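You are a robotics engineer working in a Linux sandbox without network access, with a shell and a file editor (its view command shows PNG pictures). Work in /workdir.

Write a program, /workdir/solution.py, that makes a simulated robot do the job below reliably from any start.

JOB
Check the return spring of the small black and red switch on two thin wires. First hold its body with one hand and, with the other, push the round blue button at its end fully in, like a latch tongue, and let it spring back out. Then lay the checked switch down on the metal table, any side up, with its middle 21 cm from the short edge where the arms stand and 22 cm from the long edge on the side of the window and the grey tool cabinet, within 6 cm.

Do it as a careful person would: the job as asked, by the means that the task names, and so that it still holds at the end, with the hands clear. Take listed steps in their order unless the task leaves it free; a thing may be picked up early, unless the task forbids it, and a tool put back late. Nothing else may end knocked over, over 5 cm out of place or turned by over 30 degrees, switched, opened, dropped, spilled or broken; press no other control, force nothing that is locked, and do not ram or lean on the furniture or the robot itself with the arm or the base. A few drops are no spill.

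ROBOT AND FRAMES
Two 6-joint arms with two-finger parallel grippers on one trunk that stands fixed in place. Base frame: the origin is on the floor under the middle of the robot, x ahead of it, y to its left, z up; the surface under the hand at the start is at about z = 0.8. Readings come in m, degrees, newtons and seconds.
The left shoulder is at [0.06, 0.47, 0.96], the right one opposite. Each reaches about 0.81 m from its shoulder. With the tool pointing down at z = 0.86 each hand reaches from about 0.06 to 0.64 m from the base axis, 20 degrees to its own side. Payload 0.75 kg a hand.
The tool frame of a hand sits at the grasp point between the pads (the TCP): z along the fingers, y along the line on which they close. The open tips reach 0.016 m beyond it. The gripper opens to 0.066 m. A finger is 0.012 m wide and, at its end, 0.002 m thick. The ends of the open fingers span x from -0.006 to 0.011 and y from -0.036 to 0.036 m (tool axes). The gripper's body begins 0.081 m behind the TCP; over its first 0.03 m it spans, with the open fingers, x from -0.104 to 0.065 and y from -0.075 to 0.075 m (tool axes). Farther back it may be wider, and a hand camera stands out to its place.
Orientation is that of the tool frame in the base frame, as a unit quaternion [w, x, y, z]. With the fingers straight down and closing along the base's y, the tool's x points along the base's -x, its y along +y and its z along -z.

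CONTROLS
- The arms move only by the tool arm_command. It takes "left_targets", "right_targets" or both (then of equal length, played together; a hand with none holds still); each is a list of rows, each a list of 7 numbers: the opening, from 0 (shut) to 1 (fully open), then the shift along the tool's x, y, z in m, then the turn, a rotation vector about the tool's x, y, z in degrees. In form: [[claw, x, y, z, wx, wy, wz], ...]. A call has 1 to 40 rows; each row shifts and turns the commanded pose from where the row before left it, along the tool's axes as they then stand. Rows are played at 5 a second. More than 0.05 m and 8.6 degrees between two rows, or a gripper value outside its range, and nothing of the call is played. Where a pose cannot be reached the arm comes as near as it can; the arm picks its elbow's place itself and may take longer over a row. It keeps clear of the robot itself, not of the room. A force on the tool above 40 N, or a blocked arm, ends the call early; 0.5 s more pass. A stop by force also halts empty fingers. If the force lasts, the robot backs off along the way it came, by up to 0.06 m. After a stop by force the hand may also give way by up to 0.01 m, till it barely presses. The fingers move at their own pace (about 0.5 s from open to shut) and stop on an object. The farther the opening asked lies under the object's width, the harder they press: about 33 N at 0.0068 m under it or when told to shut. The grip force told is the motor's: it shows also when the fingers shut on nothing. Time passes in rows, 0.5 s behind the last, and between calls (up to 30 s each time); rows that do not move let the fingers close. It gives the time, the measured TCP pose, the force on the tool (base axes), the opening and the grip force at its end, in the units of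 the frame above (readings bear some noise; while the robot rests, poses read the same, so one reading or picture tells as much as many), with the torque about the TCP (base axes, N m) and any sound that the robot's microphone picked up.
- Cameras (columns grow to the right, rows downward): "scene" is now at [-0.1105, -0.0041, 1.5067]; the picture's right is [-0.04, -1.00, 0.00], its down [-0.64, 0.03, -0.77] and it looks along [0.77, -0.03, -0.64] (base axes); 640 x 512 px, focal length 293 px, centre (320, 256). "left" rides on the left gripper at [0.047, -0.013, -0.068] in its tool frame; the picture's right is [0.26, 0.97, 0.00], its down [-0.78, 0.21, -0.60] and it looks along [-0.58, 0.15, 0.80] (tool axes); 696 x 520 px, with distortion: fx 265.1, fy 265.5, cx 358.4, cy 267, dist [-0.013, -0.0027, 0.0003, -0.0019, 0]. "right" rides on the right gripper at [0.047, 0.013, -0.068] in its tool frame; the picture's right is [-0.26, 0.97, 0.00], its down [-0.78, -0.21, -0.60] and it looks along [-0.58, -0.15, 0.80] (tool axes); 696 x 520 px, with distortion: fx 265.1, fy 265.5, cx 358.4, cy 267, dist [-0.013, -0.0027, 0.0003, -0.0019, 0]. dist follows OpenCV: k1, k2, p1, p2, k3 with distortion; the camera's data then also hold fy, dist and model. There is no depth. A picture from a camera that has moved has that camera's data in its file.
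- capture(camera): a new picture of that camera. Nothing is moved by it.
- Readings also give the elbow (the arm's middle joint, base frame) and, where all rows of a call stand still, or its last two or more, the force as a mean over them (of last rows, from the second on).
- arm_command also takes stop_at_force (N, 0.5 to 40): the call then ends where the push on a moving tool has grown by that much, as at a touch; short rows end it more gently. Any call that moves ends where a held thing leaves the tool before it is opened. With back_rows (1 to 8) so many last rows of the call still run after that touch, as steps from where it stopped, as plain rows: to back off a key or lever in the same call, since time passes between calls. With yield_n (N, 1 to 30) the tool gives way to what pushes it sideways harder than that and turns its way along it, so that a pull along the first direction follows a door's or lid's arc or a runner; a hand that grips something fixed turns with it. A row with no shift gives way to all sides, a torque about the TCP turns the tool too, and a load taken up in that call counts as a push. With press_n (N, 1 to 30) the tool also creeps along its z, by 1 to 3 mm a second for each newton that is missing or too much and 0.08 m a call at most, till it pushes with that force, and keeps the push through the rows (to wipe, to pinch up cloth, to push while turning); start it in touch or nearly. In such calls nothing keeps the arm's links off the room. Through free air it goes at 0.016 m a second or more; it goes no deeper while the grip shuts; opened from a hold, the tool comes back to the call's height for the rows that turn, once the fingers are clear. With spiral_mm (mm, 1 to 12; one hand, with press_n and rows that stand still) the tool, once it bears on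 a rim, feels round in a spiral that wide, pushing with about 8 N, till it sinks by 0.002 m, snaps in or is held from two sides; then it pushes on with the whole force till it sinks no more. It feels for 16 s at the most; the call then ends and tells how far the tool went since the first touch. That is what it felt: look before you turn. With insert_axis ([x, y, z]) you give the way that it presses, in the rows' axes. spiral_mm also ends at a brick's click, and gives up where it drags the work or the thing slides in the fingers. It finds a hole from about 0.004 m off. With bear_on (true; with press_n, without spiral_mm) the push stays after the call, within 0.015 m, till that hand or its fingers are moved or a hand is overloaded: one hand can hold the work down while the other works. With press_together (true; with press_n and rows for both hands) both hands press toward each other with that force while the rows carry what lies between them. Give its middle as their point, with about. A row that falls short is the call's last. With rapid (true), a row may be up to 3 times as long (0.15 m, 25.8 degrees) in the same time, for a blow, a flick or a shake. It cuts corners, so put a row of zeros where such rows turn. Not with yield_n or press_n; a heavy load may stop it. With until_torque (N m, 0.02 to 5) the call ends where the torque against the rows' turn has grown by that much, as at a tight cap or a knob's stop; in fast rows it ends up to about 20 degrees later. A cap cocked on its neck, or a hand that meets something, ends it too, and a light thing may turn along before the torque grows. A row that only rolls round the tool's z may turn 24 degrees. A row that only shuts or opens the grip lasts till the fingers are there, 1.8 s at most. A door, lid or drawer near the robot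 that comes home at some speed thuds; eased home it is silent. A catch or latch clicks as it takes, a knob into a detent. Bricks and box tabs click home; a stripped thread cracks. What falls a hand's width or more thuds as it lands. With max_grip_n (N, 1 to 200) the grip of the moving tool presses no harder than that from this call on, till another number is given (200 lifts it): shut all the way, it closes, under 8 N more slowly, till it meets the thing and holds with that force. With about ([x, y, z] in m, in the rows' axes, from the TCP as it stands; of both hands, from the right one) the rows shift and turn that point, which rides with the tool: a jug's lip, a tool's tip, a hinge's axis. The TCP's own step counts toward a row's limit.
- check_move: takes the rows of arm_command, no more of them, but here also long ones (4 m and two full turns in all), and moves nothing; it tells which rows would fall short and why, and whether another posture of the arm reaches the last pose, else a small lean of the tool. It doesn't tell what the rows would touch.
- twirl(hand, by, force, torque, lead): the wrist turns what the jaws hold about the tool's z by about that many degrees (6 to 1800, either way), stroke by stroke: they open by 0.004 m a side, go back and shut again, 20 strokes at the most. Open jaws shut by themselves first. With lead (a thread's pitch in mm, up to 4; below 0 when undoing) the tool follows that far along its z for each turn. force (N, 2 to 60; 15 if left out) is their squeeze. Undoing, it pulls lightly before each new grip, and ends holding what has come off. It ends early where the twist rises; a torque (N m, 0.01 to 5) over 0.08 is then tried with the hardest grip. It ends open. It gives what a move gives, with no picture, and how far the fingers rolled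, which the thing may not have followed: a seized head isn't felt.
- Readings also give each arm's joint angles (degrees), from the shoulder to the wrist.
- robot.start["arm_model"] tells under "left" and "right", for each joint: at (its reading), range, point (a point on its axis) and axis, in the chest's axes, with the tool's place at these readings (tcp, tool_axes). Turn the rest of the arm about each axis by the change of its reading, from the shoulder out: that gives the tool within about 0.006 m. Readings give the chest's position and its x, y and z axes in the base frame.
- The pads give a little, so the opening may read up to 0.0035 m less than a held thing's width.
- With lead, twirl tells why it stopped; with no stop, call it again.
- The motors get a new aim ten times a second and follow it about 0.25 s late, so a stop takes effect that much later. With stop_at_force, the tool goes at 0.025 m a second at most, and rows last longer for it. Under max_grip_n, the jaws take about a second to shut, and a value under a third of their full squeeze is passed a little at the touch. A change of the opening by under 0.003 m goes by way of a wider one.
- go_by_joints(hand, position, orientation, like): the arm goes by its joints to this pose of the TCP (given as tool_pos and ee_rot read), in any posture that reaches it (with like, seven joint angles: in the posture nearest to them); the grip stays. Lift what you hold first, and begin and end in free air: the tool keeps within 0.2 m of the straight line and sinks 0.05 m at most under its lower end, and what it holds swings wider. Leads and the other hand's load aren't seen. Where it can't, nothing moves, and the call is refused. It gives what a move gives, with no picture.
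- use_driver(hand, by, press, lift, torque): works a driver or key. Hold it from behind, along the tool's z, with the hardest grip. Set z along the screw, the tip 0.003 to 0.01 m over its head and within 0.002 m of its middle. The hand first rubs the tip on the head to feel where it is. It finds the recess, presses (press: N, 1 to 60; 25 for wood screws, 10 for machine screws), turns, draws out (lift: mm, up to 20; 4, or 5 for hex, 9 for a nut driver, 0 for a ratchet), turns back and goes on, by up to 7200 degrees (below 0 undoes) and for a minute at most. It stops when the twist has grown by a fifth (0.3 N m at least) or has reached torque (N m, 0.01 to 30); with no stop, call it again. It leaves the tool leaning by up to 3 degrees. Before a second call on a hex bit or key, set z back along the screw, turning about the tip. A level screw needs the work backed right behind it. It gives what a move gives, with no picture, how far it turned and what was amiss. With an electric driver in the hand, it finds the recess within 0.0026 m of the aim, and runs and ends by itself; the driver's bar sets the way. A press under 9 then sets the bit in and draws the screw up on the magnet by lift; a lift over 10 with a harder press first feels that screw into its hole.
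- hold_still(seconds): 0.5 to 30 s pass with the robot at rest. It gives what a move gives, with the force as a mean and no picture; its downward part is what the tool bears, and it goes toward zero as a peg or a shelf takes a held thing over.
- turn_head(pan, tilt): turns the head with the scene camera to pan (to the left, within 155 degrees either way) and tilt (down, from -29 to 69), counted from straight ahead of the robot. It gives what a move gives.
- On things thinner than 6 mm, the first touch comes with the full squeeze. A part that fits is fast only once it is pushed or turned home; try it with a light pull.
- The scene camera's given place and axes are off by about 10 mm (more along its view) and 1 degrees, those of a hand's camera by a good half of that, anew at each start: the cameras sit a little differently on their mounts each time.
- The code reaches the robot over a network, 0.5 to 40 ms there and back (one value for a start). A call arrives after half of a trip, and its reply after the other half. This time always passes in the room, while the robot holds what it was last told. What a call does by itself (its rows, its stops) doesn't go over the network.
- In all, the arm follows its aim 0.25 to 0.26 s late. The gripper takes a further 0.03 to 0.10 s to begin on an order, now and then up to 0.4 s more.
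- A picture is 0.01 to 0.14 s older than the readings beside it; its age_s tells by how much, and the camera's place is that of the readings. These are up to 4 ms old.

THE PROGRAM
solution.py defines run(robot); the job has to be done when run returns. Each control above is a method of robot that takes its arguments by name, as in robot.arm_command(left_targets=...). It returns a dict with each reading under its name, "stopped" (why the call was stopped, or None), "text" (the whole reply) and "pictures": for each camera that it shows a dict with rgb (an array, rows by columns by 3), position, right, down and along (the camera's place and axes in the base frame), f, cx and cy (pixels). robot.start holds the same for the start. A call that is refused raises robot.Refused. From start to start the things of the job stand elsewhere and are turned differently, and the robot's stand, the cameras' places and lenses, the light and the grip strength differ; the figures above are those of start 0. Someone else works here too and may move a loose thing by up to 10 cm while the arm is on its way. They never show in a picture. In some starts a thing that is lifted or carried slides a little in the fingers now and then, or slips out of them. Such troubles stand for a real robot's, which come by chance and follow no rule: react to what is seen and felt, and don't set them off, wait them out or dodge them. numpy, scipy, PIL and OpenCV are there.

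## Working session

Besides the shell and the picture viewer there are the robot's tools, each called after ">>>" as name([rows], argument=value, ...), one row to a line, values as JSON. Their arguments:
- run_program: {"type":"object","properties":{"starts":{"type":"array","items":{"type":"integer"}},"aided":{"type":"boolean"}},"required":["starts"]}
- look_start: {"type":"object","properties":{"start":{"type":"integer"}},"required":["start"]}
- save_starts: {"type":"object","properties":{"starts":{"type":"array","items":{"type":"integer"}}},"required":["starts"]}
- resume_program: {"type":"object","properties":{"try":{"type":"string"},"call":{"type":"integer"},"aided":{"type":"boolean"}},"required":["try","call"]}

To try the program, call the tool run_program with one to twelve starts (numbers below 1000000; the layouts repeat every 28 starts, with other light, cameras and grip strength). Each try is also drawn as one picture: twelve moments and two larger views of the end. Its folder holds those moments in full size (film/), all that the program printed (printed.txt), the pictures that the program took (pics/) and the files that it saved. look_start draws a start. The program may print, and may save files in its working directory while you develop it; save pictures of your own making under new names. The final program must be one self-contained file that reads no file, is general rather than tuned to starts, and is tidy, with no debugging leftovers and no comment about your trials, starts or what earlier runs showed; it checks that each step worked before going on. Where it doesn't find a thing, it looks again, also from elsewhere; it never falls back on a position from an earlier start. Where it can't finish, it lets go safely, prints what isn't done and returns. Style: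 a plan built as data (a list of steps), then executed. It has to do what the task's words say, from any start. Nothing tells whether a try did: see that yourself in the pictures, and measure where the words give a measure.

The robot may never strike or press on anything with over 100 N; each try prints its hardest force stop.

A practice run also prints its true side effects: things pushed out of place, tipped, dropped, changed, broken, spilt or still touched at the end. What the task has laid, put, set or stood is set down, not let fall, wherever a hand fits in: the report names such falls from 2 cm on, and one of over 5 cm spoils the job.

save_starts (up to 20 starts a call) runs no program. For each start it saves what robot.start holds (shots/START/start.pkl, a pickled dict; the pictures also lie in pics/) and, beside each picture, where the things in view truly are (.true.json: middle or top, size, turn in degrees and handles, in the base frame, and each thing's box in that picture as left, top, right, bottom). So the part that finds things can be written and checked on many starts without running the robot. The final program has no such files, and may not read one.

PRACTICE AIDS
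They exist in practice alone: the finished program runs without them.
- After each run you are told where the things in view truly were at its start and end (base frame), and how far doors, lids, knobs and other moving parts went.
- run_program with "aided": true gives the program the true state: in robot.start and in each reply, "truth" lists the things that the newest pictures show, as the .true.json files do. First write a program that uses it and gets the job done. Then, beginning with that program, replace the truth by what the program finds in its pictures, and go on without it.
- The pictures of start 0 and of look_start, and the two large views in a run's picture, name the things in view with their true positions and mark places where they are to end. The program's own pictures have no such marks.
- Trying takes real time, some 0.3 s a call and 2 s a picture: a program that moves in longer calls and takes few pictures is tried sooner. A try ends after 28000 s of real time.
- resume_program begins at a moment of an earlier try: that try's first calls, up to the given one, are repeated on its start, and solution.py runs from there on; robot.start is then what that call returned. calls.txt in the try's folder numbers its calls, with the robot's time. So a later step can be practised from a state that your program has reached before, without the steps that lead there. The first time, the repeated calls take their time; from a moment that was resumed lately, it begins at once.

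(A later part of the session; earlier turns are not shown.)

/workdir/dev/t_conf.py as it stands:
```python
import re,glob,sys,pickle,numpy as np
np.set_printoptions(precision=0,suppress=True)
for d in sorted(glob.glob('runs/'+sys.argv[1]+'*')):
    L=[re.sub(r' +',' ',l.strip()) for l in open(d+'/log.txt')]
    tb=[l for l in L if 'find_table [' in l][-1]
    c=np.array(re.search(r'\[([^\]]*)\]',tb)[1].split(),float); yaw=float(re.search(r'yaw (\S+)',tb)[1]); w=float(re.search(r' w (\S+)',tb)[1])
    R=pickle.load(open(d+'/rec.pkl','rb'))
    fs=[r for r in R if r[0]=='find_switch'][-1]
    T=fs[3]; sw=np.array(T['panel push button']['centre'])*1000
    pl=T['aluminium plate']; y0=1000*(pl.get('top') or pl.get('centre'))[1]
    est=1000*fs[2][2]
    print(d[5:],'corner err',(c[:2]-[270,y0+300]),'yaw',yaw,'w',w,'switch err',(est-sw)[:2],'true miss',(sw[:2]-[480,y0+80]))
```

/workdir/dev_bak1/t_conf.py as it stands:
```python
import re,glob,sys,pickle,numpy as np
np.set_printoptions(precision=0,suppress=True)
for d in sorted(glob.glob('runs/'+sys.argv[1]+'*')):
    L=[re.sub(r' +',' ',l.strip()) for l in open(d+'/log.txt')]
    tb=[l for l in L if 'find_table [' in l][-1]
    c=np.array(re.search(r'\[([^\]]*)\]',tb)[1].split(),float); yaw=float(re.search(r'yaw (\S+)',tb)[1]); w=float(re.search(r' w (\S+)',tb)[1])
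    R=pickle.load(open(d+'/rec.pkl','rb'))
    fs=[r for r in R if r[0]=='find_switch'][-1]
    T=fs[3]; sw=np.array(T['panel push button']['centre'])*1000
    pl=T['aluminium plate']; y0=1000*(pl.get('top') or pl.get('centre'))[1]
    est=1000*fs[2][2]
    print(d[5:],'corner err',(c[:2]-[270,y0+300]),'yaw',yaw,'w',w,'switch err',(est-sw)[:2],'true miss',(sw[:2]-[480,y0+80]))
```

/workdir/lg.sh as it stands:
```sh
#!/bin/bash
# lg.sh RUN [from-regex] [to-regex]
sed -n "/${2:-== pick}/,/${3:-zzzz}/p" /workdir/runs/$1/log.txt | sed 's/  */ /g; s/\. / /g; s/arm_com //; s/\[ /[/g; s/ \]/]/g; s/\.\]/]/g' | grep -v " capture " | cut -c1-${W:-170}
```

```bash
cd /workdir && ./st.sh 013; for s in 12 40 8; do echo "-- $s"; grep -h "# sweep\|== l\|== conf\|PRINT" runs/013_start$s/log.txt | sed 's/  */ /g; s/\. / /g; s/ pitch 0 roll 0//' | cut -c1-150; done
```

```text
--- 013_start12
1.05(z+0) 
  check 81010L165 left f1 l-5 r-5 s-0 c0.3/3.5 b -76/0.2>-230/0.2>-120/1.3 1.41(z-3) 1.55(z-2) H(1,0,-2)l-0 d0.1 d0.1 PUSH <click@43> d0.7 H(-0,0,3)l-0 STOP@53:l STOP@54:l H(-0,-0,5)l6 STOP@57:l H(-3,-2,18)TAUT21 H(-0,0,0)l3 STOP@61:l H(0,0,-1)TAUT40 H(0,-1,2)l2 1.32(z+0) TROUBLE 1.31(z+0) 
  place 10090L163 left f0 l-0 r0 s-0 c0.0/1.9 b -73/0.5>-30/1.8 1.61(z-2) 1.57(z-1) H(2,-1,2)l1 H(0,-2,1)l4 STOP@83:l H(0,1,-2)TAUT22 H(-0,-0,0)l2 1.25(z+0) Fmax 37
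--- 013_start14
1.30(z+0) 
  check 82010L172 left f1 l30 r10 s-0 c1.4/4.0 b -432/2.0>-218/0.3>-122/0.6 1.66(z-6) 1.58(z-4) H(-2,0,3)l3 H(-0,0,-0)l1 d0.2 d0.2 PUSH <click@47> d0.2 H(2,0,3)l-1 H(-0,-0,1)l0 1.25(z+0) Fmax 37
--- 013_start3
1.22(z+0) 
  fetch 10044L168 left f0 l-40 r-5 s10 c1.1/2.4 b 1/1.6>-45/0.6 1.55(z-4) 1.54(z-3) 1.46(z-2) H(-5,-2,1)l-2 1.32(z+0) 
  check 10044L169 left f0 l10 r0 s-0 c0.0/5.5 b -16/0.2>122/0.8>-2/1.9 1.62(z-4) 
  check 10044L169 left f0 l10 r0 s-0 c0.0/5.4 b -16/0.7>122/0.8>13/1.9 1.54(z-4) 
  check 10044L168 left f0 l10 r0 s-0 c0.0/5.3 b -32/0.7>122/0.8>13/2.0 1.45(z-3) 1.31(z-3) 1.15(z-4) 0.85(z-2) 0.73(z-2) 
  fetch 10044L168 left f0 l20 r15 s10 c1.8/2.7 b -25/0.5>30/0.5 TROUBLE 1.40(z+0) 
  fetch 20044L168 left f0 l-16 r20 s-20 c3.5/4.5 b -34/0.9>30/0.5 1.56(z-3) 0.99(z-1) 1.34(z-2) 1.38(z-2) 1.39(z-2) H(-0,-2,-7)l-0 1.21(z+0) 
  check 20044L168 left f1 l20 r0 s-0 c0.1/10.8 b -314/0.2>-205/1.6>-32/2.3 1.14(z-3) 
  check 20044L168 left f1 l5 r10 s-0 c0.5/11.1 b -344/0.2>-205/1.6>-47/2.7 1.48(z-4) 
  check 20044L168 left f1 l-10 r10 s-0 c2.4/13.7 b -347/0.1>-234/0.8>-47/2.7 1.58(z-4) 1.57(z-4) 1.49(z-5) 1.62(z-4) H(2,1,0)l5 d0.4 d0.2 BNONE BNONE PUSH <click@131> d-0.0 d0.3 d0.2 PUSH STOP@158:l <click@159> d-0.8 d-0.0 d0.4 d-1.0 d-0.9 d-0.8 d-1.0 d-0.8 TROUBLE H(2,-2,13)l0 1.20(z+0) 
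  check 20044L168 left f1 l20 r0 s-0 c0.1/10.8 b -258/0.3>-205/1.5>-32/2.4 1.50(z-6) 1.60(z-4) 1.60(z-3) H(-0,-2,1)l0 H(1,2,-1)l-0 d0.4 d0.4 PUSH <click@235> d0.5 H(-0,0,-0)l2 H(0,0,-0)l3 H(0,-1,-2)l4 1.38(z+0) Fmax 40
--- 013_start31
1.20(z+0) 
  fetch 10044L168 left f0 l-36 r-5 s-0 c0.6/1.4 b -6/1.5>-30/0.5 1.57(z-4) 1.45(z-2) H(-4,-2,0)l-5 1.35(z+0) 
  check 10044L168 left f0 l10 r0 s-0 c0.0/6.2 b -12/0.4>127/0.9>-17/2.0 1.54(z-6) 
  check 10044L168 left f0 l10 r0 s-0 c0.0/6.1 b -20/0.4>127/0.9>-17/2.1 1.52(z-5) 
  check 10044L168 left f0 l10 r0 s-0 c0.0/6.0 b -12/0.4>127/0.9>-17/2.1 1.47(z-4) 
  check 20044L168 left f0 l10 r0 s-0 c0.0/6.1 b -28/0.5>127/0.8>-17/2.1 1.13(z-3) 
  check 20044L168 left f0 l10 r0 s-0 c0.0/6.2 b -13/0.4>127/0.8>-17/2.1 1.18(z-6) 
  fetch 20044L168 left f0 l16 r15 s10 c1.5/2.6 b -30/0.5>-15/0.5 1.32(z-2) 1.36(z+2) 
  fetch 20044L167 left f0 l-32 r10 s-10 c1.0/2.3 b -20/0.3>-30/0.5 TROUBLE 1.56(z+0) 
  check 20044L167 left f1 l-10 r10 s-0 c2.2/9.0 b -0/0.1>127/0.8>13/2.2 1.54(z-5) 1.48(z-4) <click@63> H(-2,-2,22)TAUT14 H(-0,-1,9)l4 d0.2 TROUBLE H(0,1,-0)l2 1.28(z+0) 
  check 10053L161 left f0 l10 r0 s-0 c0.0/7.2 b 24/0.2>127/1.4>-17/2.6 1.57(z-3) 1.48(z-2) H(2,-4,-1)l1 <click@92> H(0,-3,4)l6 d-0.3 TROUBLE H(0,1,-3)l-0 H(0,0,-0)l2 1.25(z+0) 
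  check 20043L164 left f0 l10 r0 s-0 c0.0/6.9 b 100/0.7>127/1.0>-17/2.4 1.55(z-2) 1.39(z-2) H(2,-4,4)l-0 d0.0 d0.1 PUSH <click@133> d0.5 H(-2,4,-7)l-2 H(-0,0,-1)l5 H(1,-2,7)l7 1.43(z+0) Fmax 38
--- 013_start40
1.05(z+0) 
  check 81010L165 left f1 l0 r-5 s-0 c0.3/3.5 b -75/0.2>-231/0.2>-122/1.3 1.54(z-4) 1.50(z-2) H(-0,-0,1)l0 d0.3 d-0.0 d2.8 PUSH <click@49> d0.1 H(0,-0,1)l-1 STOP@59:l H(-1,-1,5)TAUT12 H(-0,-0,1)l4 STOP@63:l H(-0,0,1)TAUT33 STOP@65:l H(0,-1,-0)TAUT11 H(-1,1,0)l3 1.16(z+0) TROUBLE 1.15(z+0) 
  place 00090L157 left f0 l12 r0 s-0 c0.0/2.2 b -78/0.3>-32/2.1 1.56(z-2) 1.41(z-2) H(4,2,-2)l11 STOP@89:l H(-0,0,-0)TAUT27 H(0,-0,-1)l5 STOP@93:l H(-0,0,0)TAUT14 H(0,0,0)l1 1.16(z+0) Fmax 39
--- 013_start59
1.13(z+0) 
  fetch 10044L167 left f0 l-36 r-5 s10 c0.8/1.7 b -6/1.4>-45/0.7 1.54(z-3) 1.52(z-4) 1.48(z-2) H(-1,-1,2)l1 1.24(z+0) 
  check 10044L167 left f0 l10 r0 s-0 c0.0/6.2 b -16/0.5>127/0.9>-17/2.1 1.55(z-4) 1.53(z-3) 1.53(z-2) H(1,-4,2)l2 d-0.2 d-0.1 PUSH <click@63> d0.4 H(-0,4,2)l-1 H(0,0,-1)l3 H(1,-3,2)l4 1.17(z+0) Fmax 38
--- 013_start6
1.04(z+0) 
  check 51122L165 right f0 l20 r-5 s-0 c0.2/10.0 b 19/0.3>-99/0.8>-61/3.0 1.55(z-5) 
  check 51122L165 right f0 l20 r-5 s-0 c0.2/9.6 b 53/0.7>-99/0.8>284/3.0 1.60(z-3) 1.53(z-3) H(1,-1,0)l1 H(-0,-0,1)l1 H(1,-0,-1)l-1 d0.1 d0.4 PUSH <click@53> d0.1 H(-1,-0,3)l-1 H(-1,1,1)l1 H(0,0,0)l1 H(0,-1,-0)l0 1.26(z+0) Fmax 31
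--- 013_start8
1.08(z+0) 
  check 61111L165 right f1 l30 r-10 s-0 c1.4/7.9 b 43/0.5>205/0.5>224/2.7 1.52(z-7) 1.57(z-6) 1.58(z-5) H(0,-1,7)l1 H(0,-0,-0)l-0 d0.3 d0.0 PUSH <click@51> d-0.1 H(0,0,-2)l-0 H(-0,-1,1)l2 H(0,0,0)l8 H(0,-0,-1)TAUT18 H(-0,0,0)l3 H(0,-0,-0)l-4 H(-0,0,-1)l7 H(0,0,0)TAUT11 H(0,0,1)l2 1.20(z+0) Fmax 35
-- 12
 # sweep 0 lag -0 to [517.5 73.1 852 ] yaw -110 pitch 42 roll 0 len [ 59 102 78 153 137.] b-233 81010L165
 # sweep 0 lag -0 to [517.5 119.4 852 ] yaw 90 len [ 68 98 116 155 169.] b-135 81010L165
 # sweep 0 lag 6 to [506.9 130.1 852 ] yaw 90 len [ 83 110 128 165 179.] b-132 81010L165
 # sweep 21 lag 21 to [496.3 140.7 852 ] yaw 90 len [ 97 112 131 160 175.] b-116 41050L164
 # sweep 0 lag 3 to [511.5 125.5 852 ] yaw 90 len [ 86 110 127 163 177.] b-129 41050L165
 # sweep 25 lag 40 to [485.8 151.3 852 ] yaw 30 len [ 91 111 129 161 176.] b-123 00090L163
 # sweep 0 lag 2 to [503.4 133.6 852 ] yaw 30 len [125 114 140 143 169.] b-74 00090L163
== lower
PRINT Could not see it lie there with the hands clear: the switch lies 5 cm from its place.
== let_go
 # sweep 0 lag 1 to [496.3 140.7 852 ] yaw -15 len [151 127 141 132 152.] b-31 10090L163
 # sweep 0 lag 4 to [485.8 151.3 852 ] yaw -15 len [164 139 152 143 160.] b-27 10090L164
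 # sweep 22 lag 22 to [475.2 162 852 ] yaw -15 len [163 140 151 146 160.] b-25 10080L161
 # sweep 0 lag 2 to [490.9 146.2 852 ] yaw -15 len [162 138 151 144 161.] b-28 10080L161
== lower
PRINT Done: the button went fully in and sprang back, and the switch lies at its place.
-- 40
 # sweep 0 lag 0 to [522.5 85.5 852 ] yaw -110 pitch 42 roll 0 len [ 61 100 75 150 133.] b-238 81010L165
 # sweep 0 lag -1 to [523.7 131.9 852 ] yaw 90 len [ 67 99 117 157 170.] b-137 81010L165
 # sweep 12 lag 12 to [513.4 142.8 852 ] yaw 90 len [ 77 102 121 157 172.] b-131 41050L163
 # sweep 0 lag 4 to [521.8 133.8 852 ] yaw 90 len [ 75 103 120 158 172.] b-135 41050L163
 # sweep 25 lag 33 to [503.1 153.7 852 ] yaw 15 len [ 90 105 124 153 170.] b-116 10090L159
 # sweep 11 lag 11 to [520.3 135.5 852 ] yaw 15 len [ 97 107 126 152 168.] b-108 00090L157
 # sweep 0 lag 3 to [527.5 127.8 852 ] yaw 15 len [111 98 119 126 148.] b-66 00090L157
== lower
PRINT Could not see it lie there with the hands clear: the switch lies 7 cm from its place.
== let_go
 # sweep 0 lag 11 to [492.8 164.6 852 ] yaw -15 len [159 135 147 141 156.] b-26 00090L157
 # sweep 25 lag 27 to [482.5 175.5 852 ] yaw -15 len [159 136 146 141 155.] b-23 00090L155
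 # sweep 0 lag 5 to [499.7 157.3 852 ] yaw -15 len [155 133 145 140 156.] b-28 00090L155
 # sweep 14 lag 14 to [492.8 164.6 852 ] yaw -15 len [159 136 146 142 155.] b-23 10090L153
 # sweep 0 lag 1 to [502.6 154.2 852 ] yaw -15 len [155 131 145 138 156.] b-30 10090L153
== lower
PRINT Done: the button went fully in and sprang back, and the switch lies at its place.
-- 8
 # sweep 0 lag 1 to [532.1 -87 852 ] yaw 110 pitch 22 roll 0 len [ 43 89 98 151 157.] b-160 61111L165
 # sweep 0 lag -0 to [520.8 -77.2 852 ] yaw 110 pitch 22 roll 0 len [ 46 98 111 161 170.] b-154 71111L165
 # sweep 0 lag -0 to [521.9 -70.8 852 ] yaw 60 len [ 87 95 121 144 165.] b-108 71111L165
 # sweep 0 lag 2 to [511.5 -60 852 ] yaw 60 len [100 105 132 151 174.] b-103 71110L165
 # sweep 0 lag 8 to [501 -49.3 852 ] yaw 60 len [105 113 140 159 183.] b-104 71110L165
 # sweep 18 lag 18 to [490.6 -38.5 852 ] yaw 60 len [109 118 145 164 188.] b-105 20241L164
 # sweep 0 lag 3 to [503.3 -51.6 852 ] yaw 60 len [107 115 142 161 185.] b-104 30241L164
 # sweep 0 lag -4 to [511.5 -60 852 ] yaw 60 len [102 111 138 158 181.] b-106 30241L164
 # sweep 0 lag 7 to [501 -49.3 852 ] yaw 60 len [106 115 142 160 184.] b-105 30241L164
 # sweep 11 lag 11 to [490.6 -38.5 852 ] yaw 60 len [115 125 152 170 195.] b-105 00351L164
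 # sweep 0 lag 2 to [498.4 -46.5 852 ] yaw 60 len [113 124 151 169 194.] b-106 00351L164
== lower
PRINT Done: the button went fully in and sprang back, and the switch lies at its place.
```

```bash
cd /workdir && python3 dev/t_conf.py 013; cat dev/t_w.py; ls runs/013_start8/film runs/013_start8/pics | tail -50 | tr '\n' ' '; W=150 ./lg.sh 013_start8 "== lay_down" "== lower" | grep -v "# sweep\|find_hold"
```

```text
013_start12 corner err [-10. -24.] yaw 2.0 w 0.7 switch err [ -9. -14.] true miss [  7. -31.]
013_start14 corner err [6. 2.] yaw 0.0 w 0.711 switch err [7. 3.] true miss [ 9. -2.]
013_start3 corner err [16. -3.] yaw -1.0 w 0.719 switch err [19. -9.] true miss [14. -9.]
013_start31 corner err [ 2. -4.] yaw 0.0 w 0.714 switch err [ 2. -8.] true miss [ 8. -1.]
013_start40 corner err [ 2. -4.] yaw 0.0 w 0.702 switch err [-3. -5.] true miss [ 22. -22.]
013_start59 corner err [  8. -12.] yaw 0.0 w 0.714 switch err [  8. -16.] true miss [ 13. -11.]
013_start6 corner err [ -3. -10.] yaw 1.0 w 0.694 switch err [-7. -3.] true miss [  2. -12.]
013_start8 corner err [ -3. -10.] yaw 1.0 w 0.702 switch err [-3. -2.] true miss [ 25. -29.]
from t_rec import *
ims=[]
for run in sys.argv[1:]:
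    R=[x for x in recs(run,'find_switch') if x[1] and x[0][0].camera.p[2]<1.2 and x[0][0].camera.p[2]>0.915]
    for a,r,T in R[:8]:
        ims.append(close(a[0],r.pose.p,f'{run} {a[0].n}',330,0.085))
sheet(ims,4)
013_scene.json 013_scene.png 020_right.json 020_right.png 021_scene.json 021_scene.png 024_scene.json 024_scene.png 025_scene.json 025_scene.png 028_right.json 028_right.png 031_right.json 031_right.png 033_right.json 033_right.png 039_right.json 039_right.png 042_right.json 042_right.png 045_left.json 045_left.png 048_left.json 048_left.png 053_left.json 053_left.png 057_left.json 057_left.png 065_left.json 065_left.png 072_right.json 072_right.png 074_right.json 074_right.png 076_right.json 076_right.png 079_right.json 079_right.png 081_right.json 081_right.png 083_right.json 083_right.png 086_right.json 086_right.png 088_right.json 088_right.png 090_right.json 090_right.png 098_scene.json 098_scene.png 
```

View /workdir/runs/013_start8/film.png

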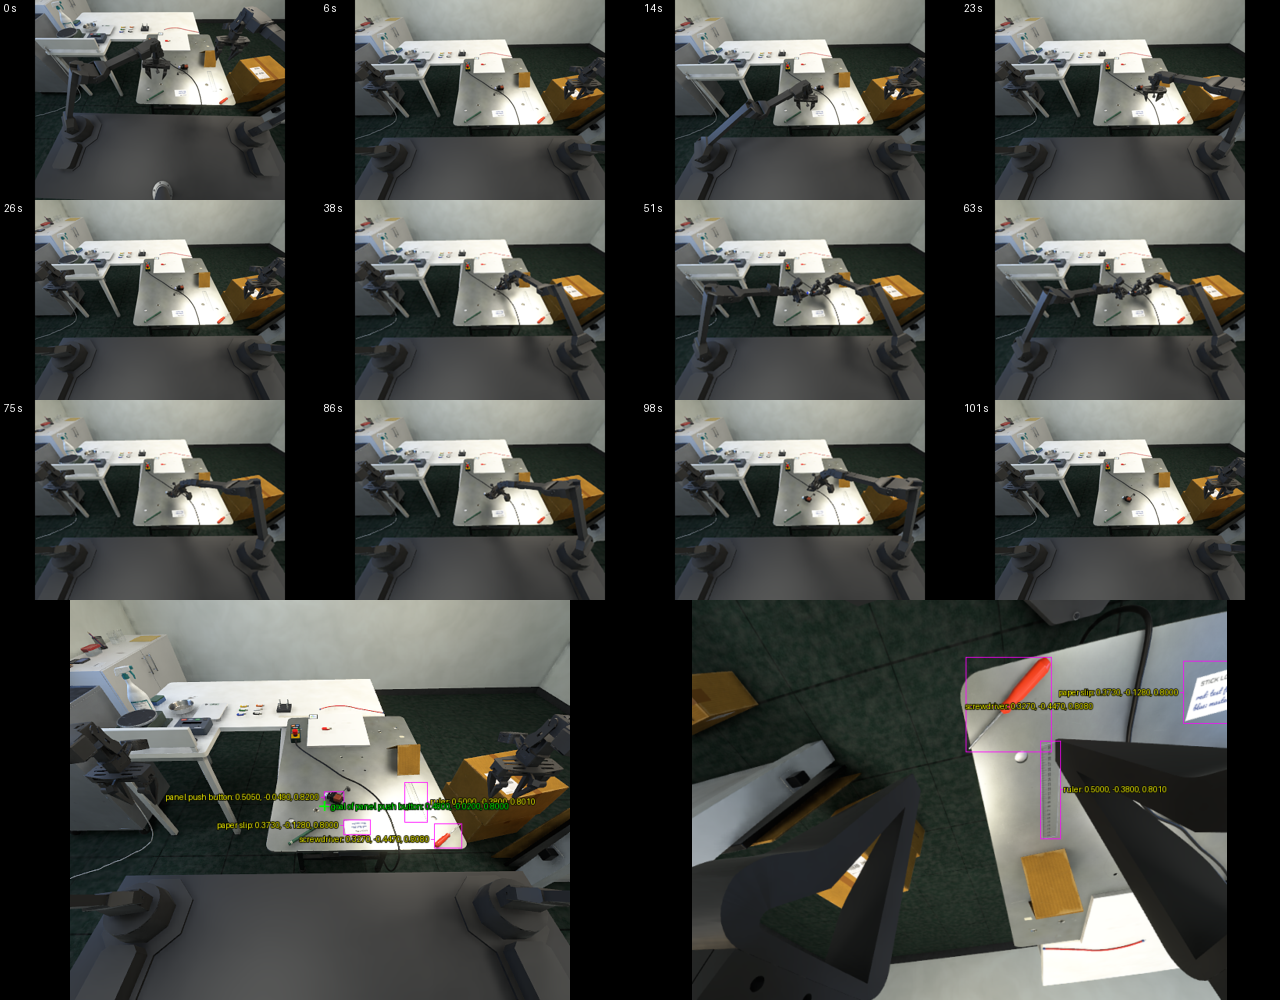

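```bash
cd /workdir && python3 - <<'E'
from PIL import Image
d='runs/013_start8/pics/'
ims=[Image.open(d+n+'.png').convert('RGB').resize((560,418)) for n in ('028_right','045_left','065_left','090_right')]
s=Image.new('RGB',(1120,836))
for i,m in enumerate(ims): s.paste(m,((i%2)*560,(i//2)*418))
s.save('v/a.png')
E
W=130 ./lg.sh 013_start8 "== push_home" "== lower" | grep -v "# sweep\|find_hold\|find_button\|button_depth" | tail -22
```

```text
 58 71.4 left n1 [302.4 498.5 1044.1] F[11 0 1] o66.0 | [523.5 -90.1 847.6] F[-2 -0 2] o34.7 T[526, -86, 853] 111 27 B-0.0
== carry
 59 74.8 right n14 [517.4 -78.6 857.7] F[19 11 -6] o34.7 T[524, -76, 856] 62 6 B-0.0
 err [0.4 0.7 -1] 0.4 lead [0.2 -3 0.3 -0.3 -0.6 0.4]
 61 76.7 right n6 [505.7 -71.6 857.4] F[-3 -4 -9] o34.7 T[512, -69, 854] 61 5 B-0.0
 err [-0.9 -3.1 -1.4] 0.6 lead [0.4 -2.7 -0.7 -0.4 0 0.4]
 63 78.6 right n6 [500.7 -64 855.9] F[22 11 -6] o34.7 T[507, -62, 853] 61 4 B-0.0
 err [4.4 -6.6 -3.4] 0.7 lead [1 -2.9 -0.1 0.1 -0.2 0.5]
 65 80.5 right n6 [498.8 -59.1 858.1] F[24 7 -8] o34.7 T[505, -57, 855] 60 4 B-0.0
 err [12.9 -12.4 -0.8] 2.0 lead [1.8 -3 0.2 1.8 -0.1 -0.9]
 67 82.5 right n6 [500.4 -62.4 859] F[-16 -13 0] o34.7 T[507, -60, 856] 61 5 B-0.0
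 err [1.8 -2.6 -0.4] 0.9 lead [0.2 -0.7 -0.4 0.9 -0.3 -0.7]
== carry
 69 84.4 right n6 [504.2 -65.6 859] F[4 4 3] o34.7 T[510, -63, 856] 62 5 B-0.0
 err [-2.6 2.5 -0.2] 0.5 lead [-0.1 -0.7 0.1 0.2 -0.3 -0.2]
 71 86.4 right n6 [500.6 -63.4 858.5] F[18 7 -7] o34.7 T[507, -61, 856] 61 5 B-0.0
 err [4.3 -5.9 -0.9] 0.5 lead [1.1 -2.9 -0.2 0.3 -0 0.3]
 73 88.4 right n6 [493.7 -54.3 858.6] F[-8 -17 0] o34.7 T[500, -53, 855] 60 4 B-0.0
 err [7.7 -7.8 -0.5] 1.2 lead [1.3 -0.7 -0.6 1.2 0.2 -0.5]
 75 90.5 right n6 [495.4 -55.7 859.2] F[-7 -6 2] o34.7 T[502, -54, 856] 61 4 B-0.0
 err [1.7 -1.1 0.2] 0.3 lead [0 -0.7 -0.5 0.7 0.1 -0.5]
== lower
```

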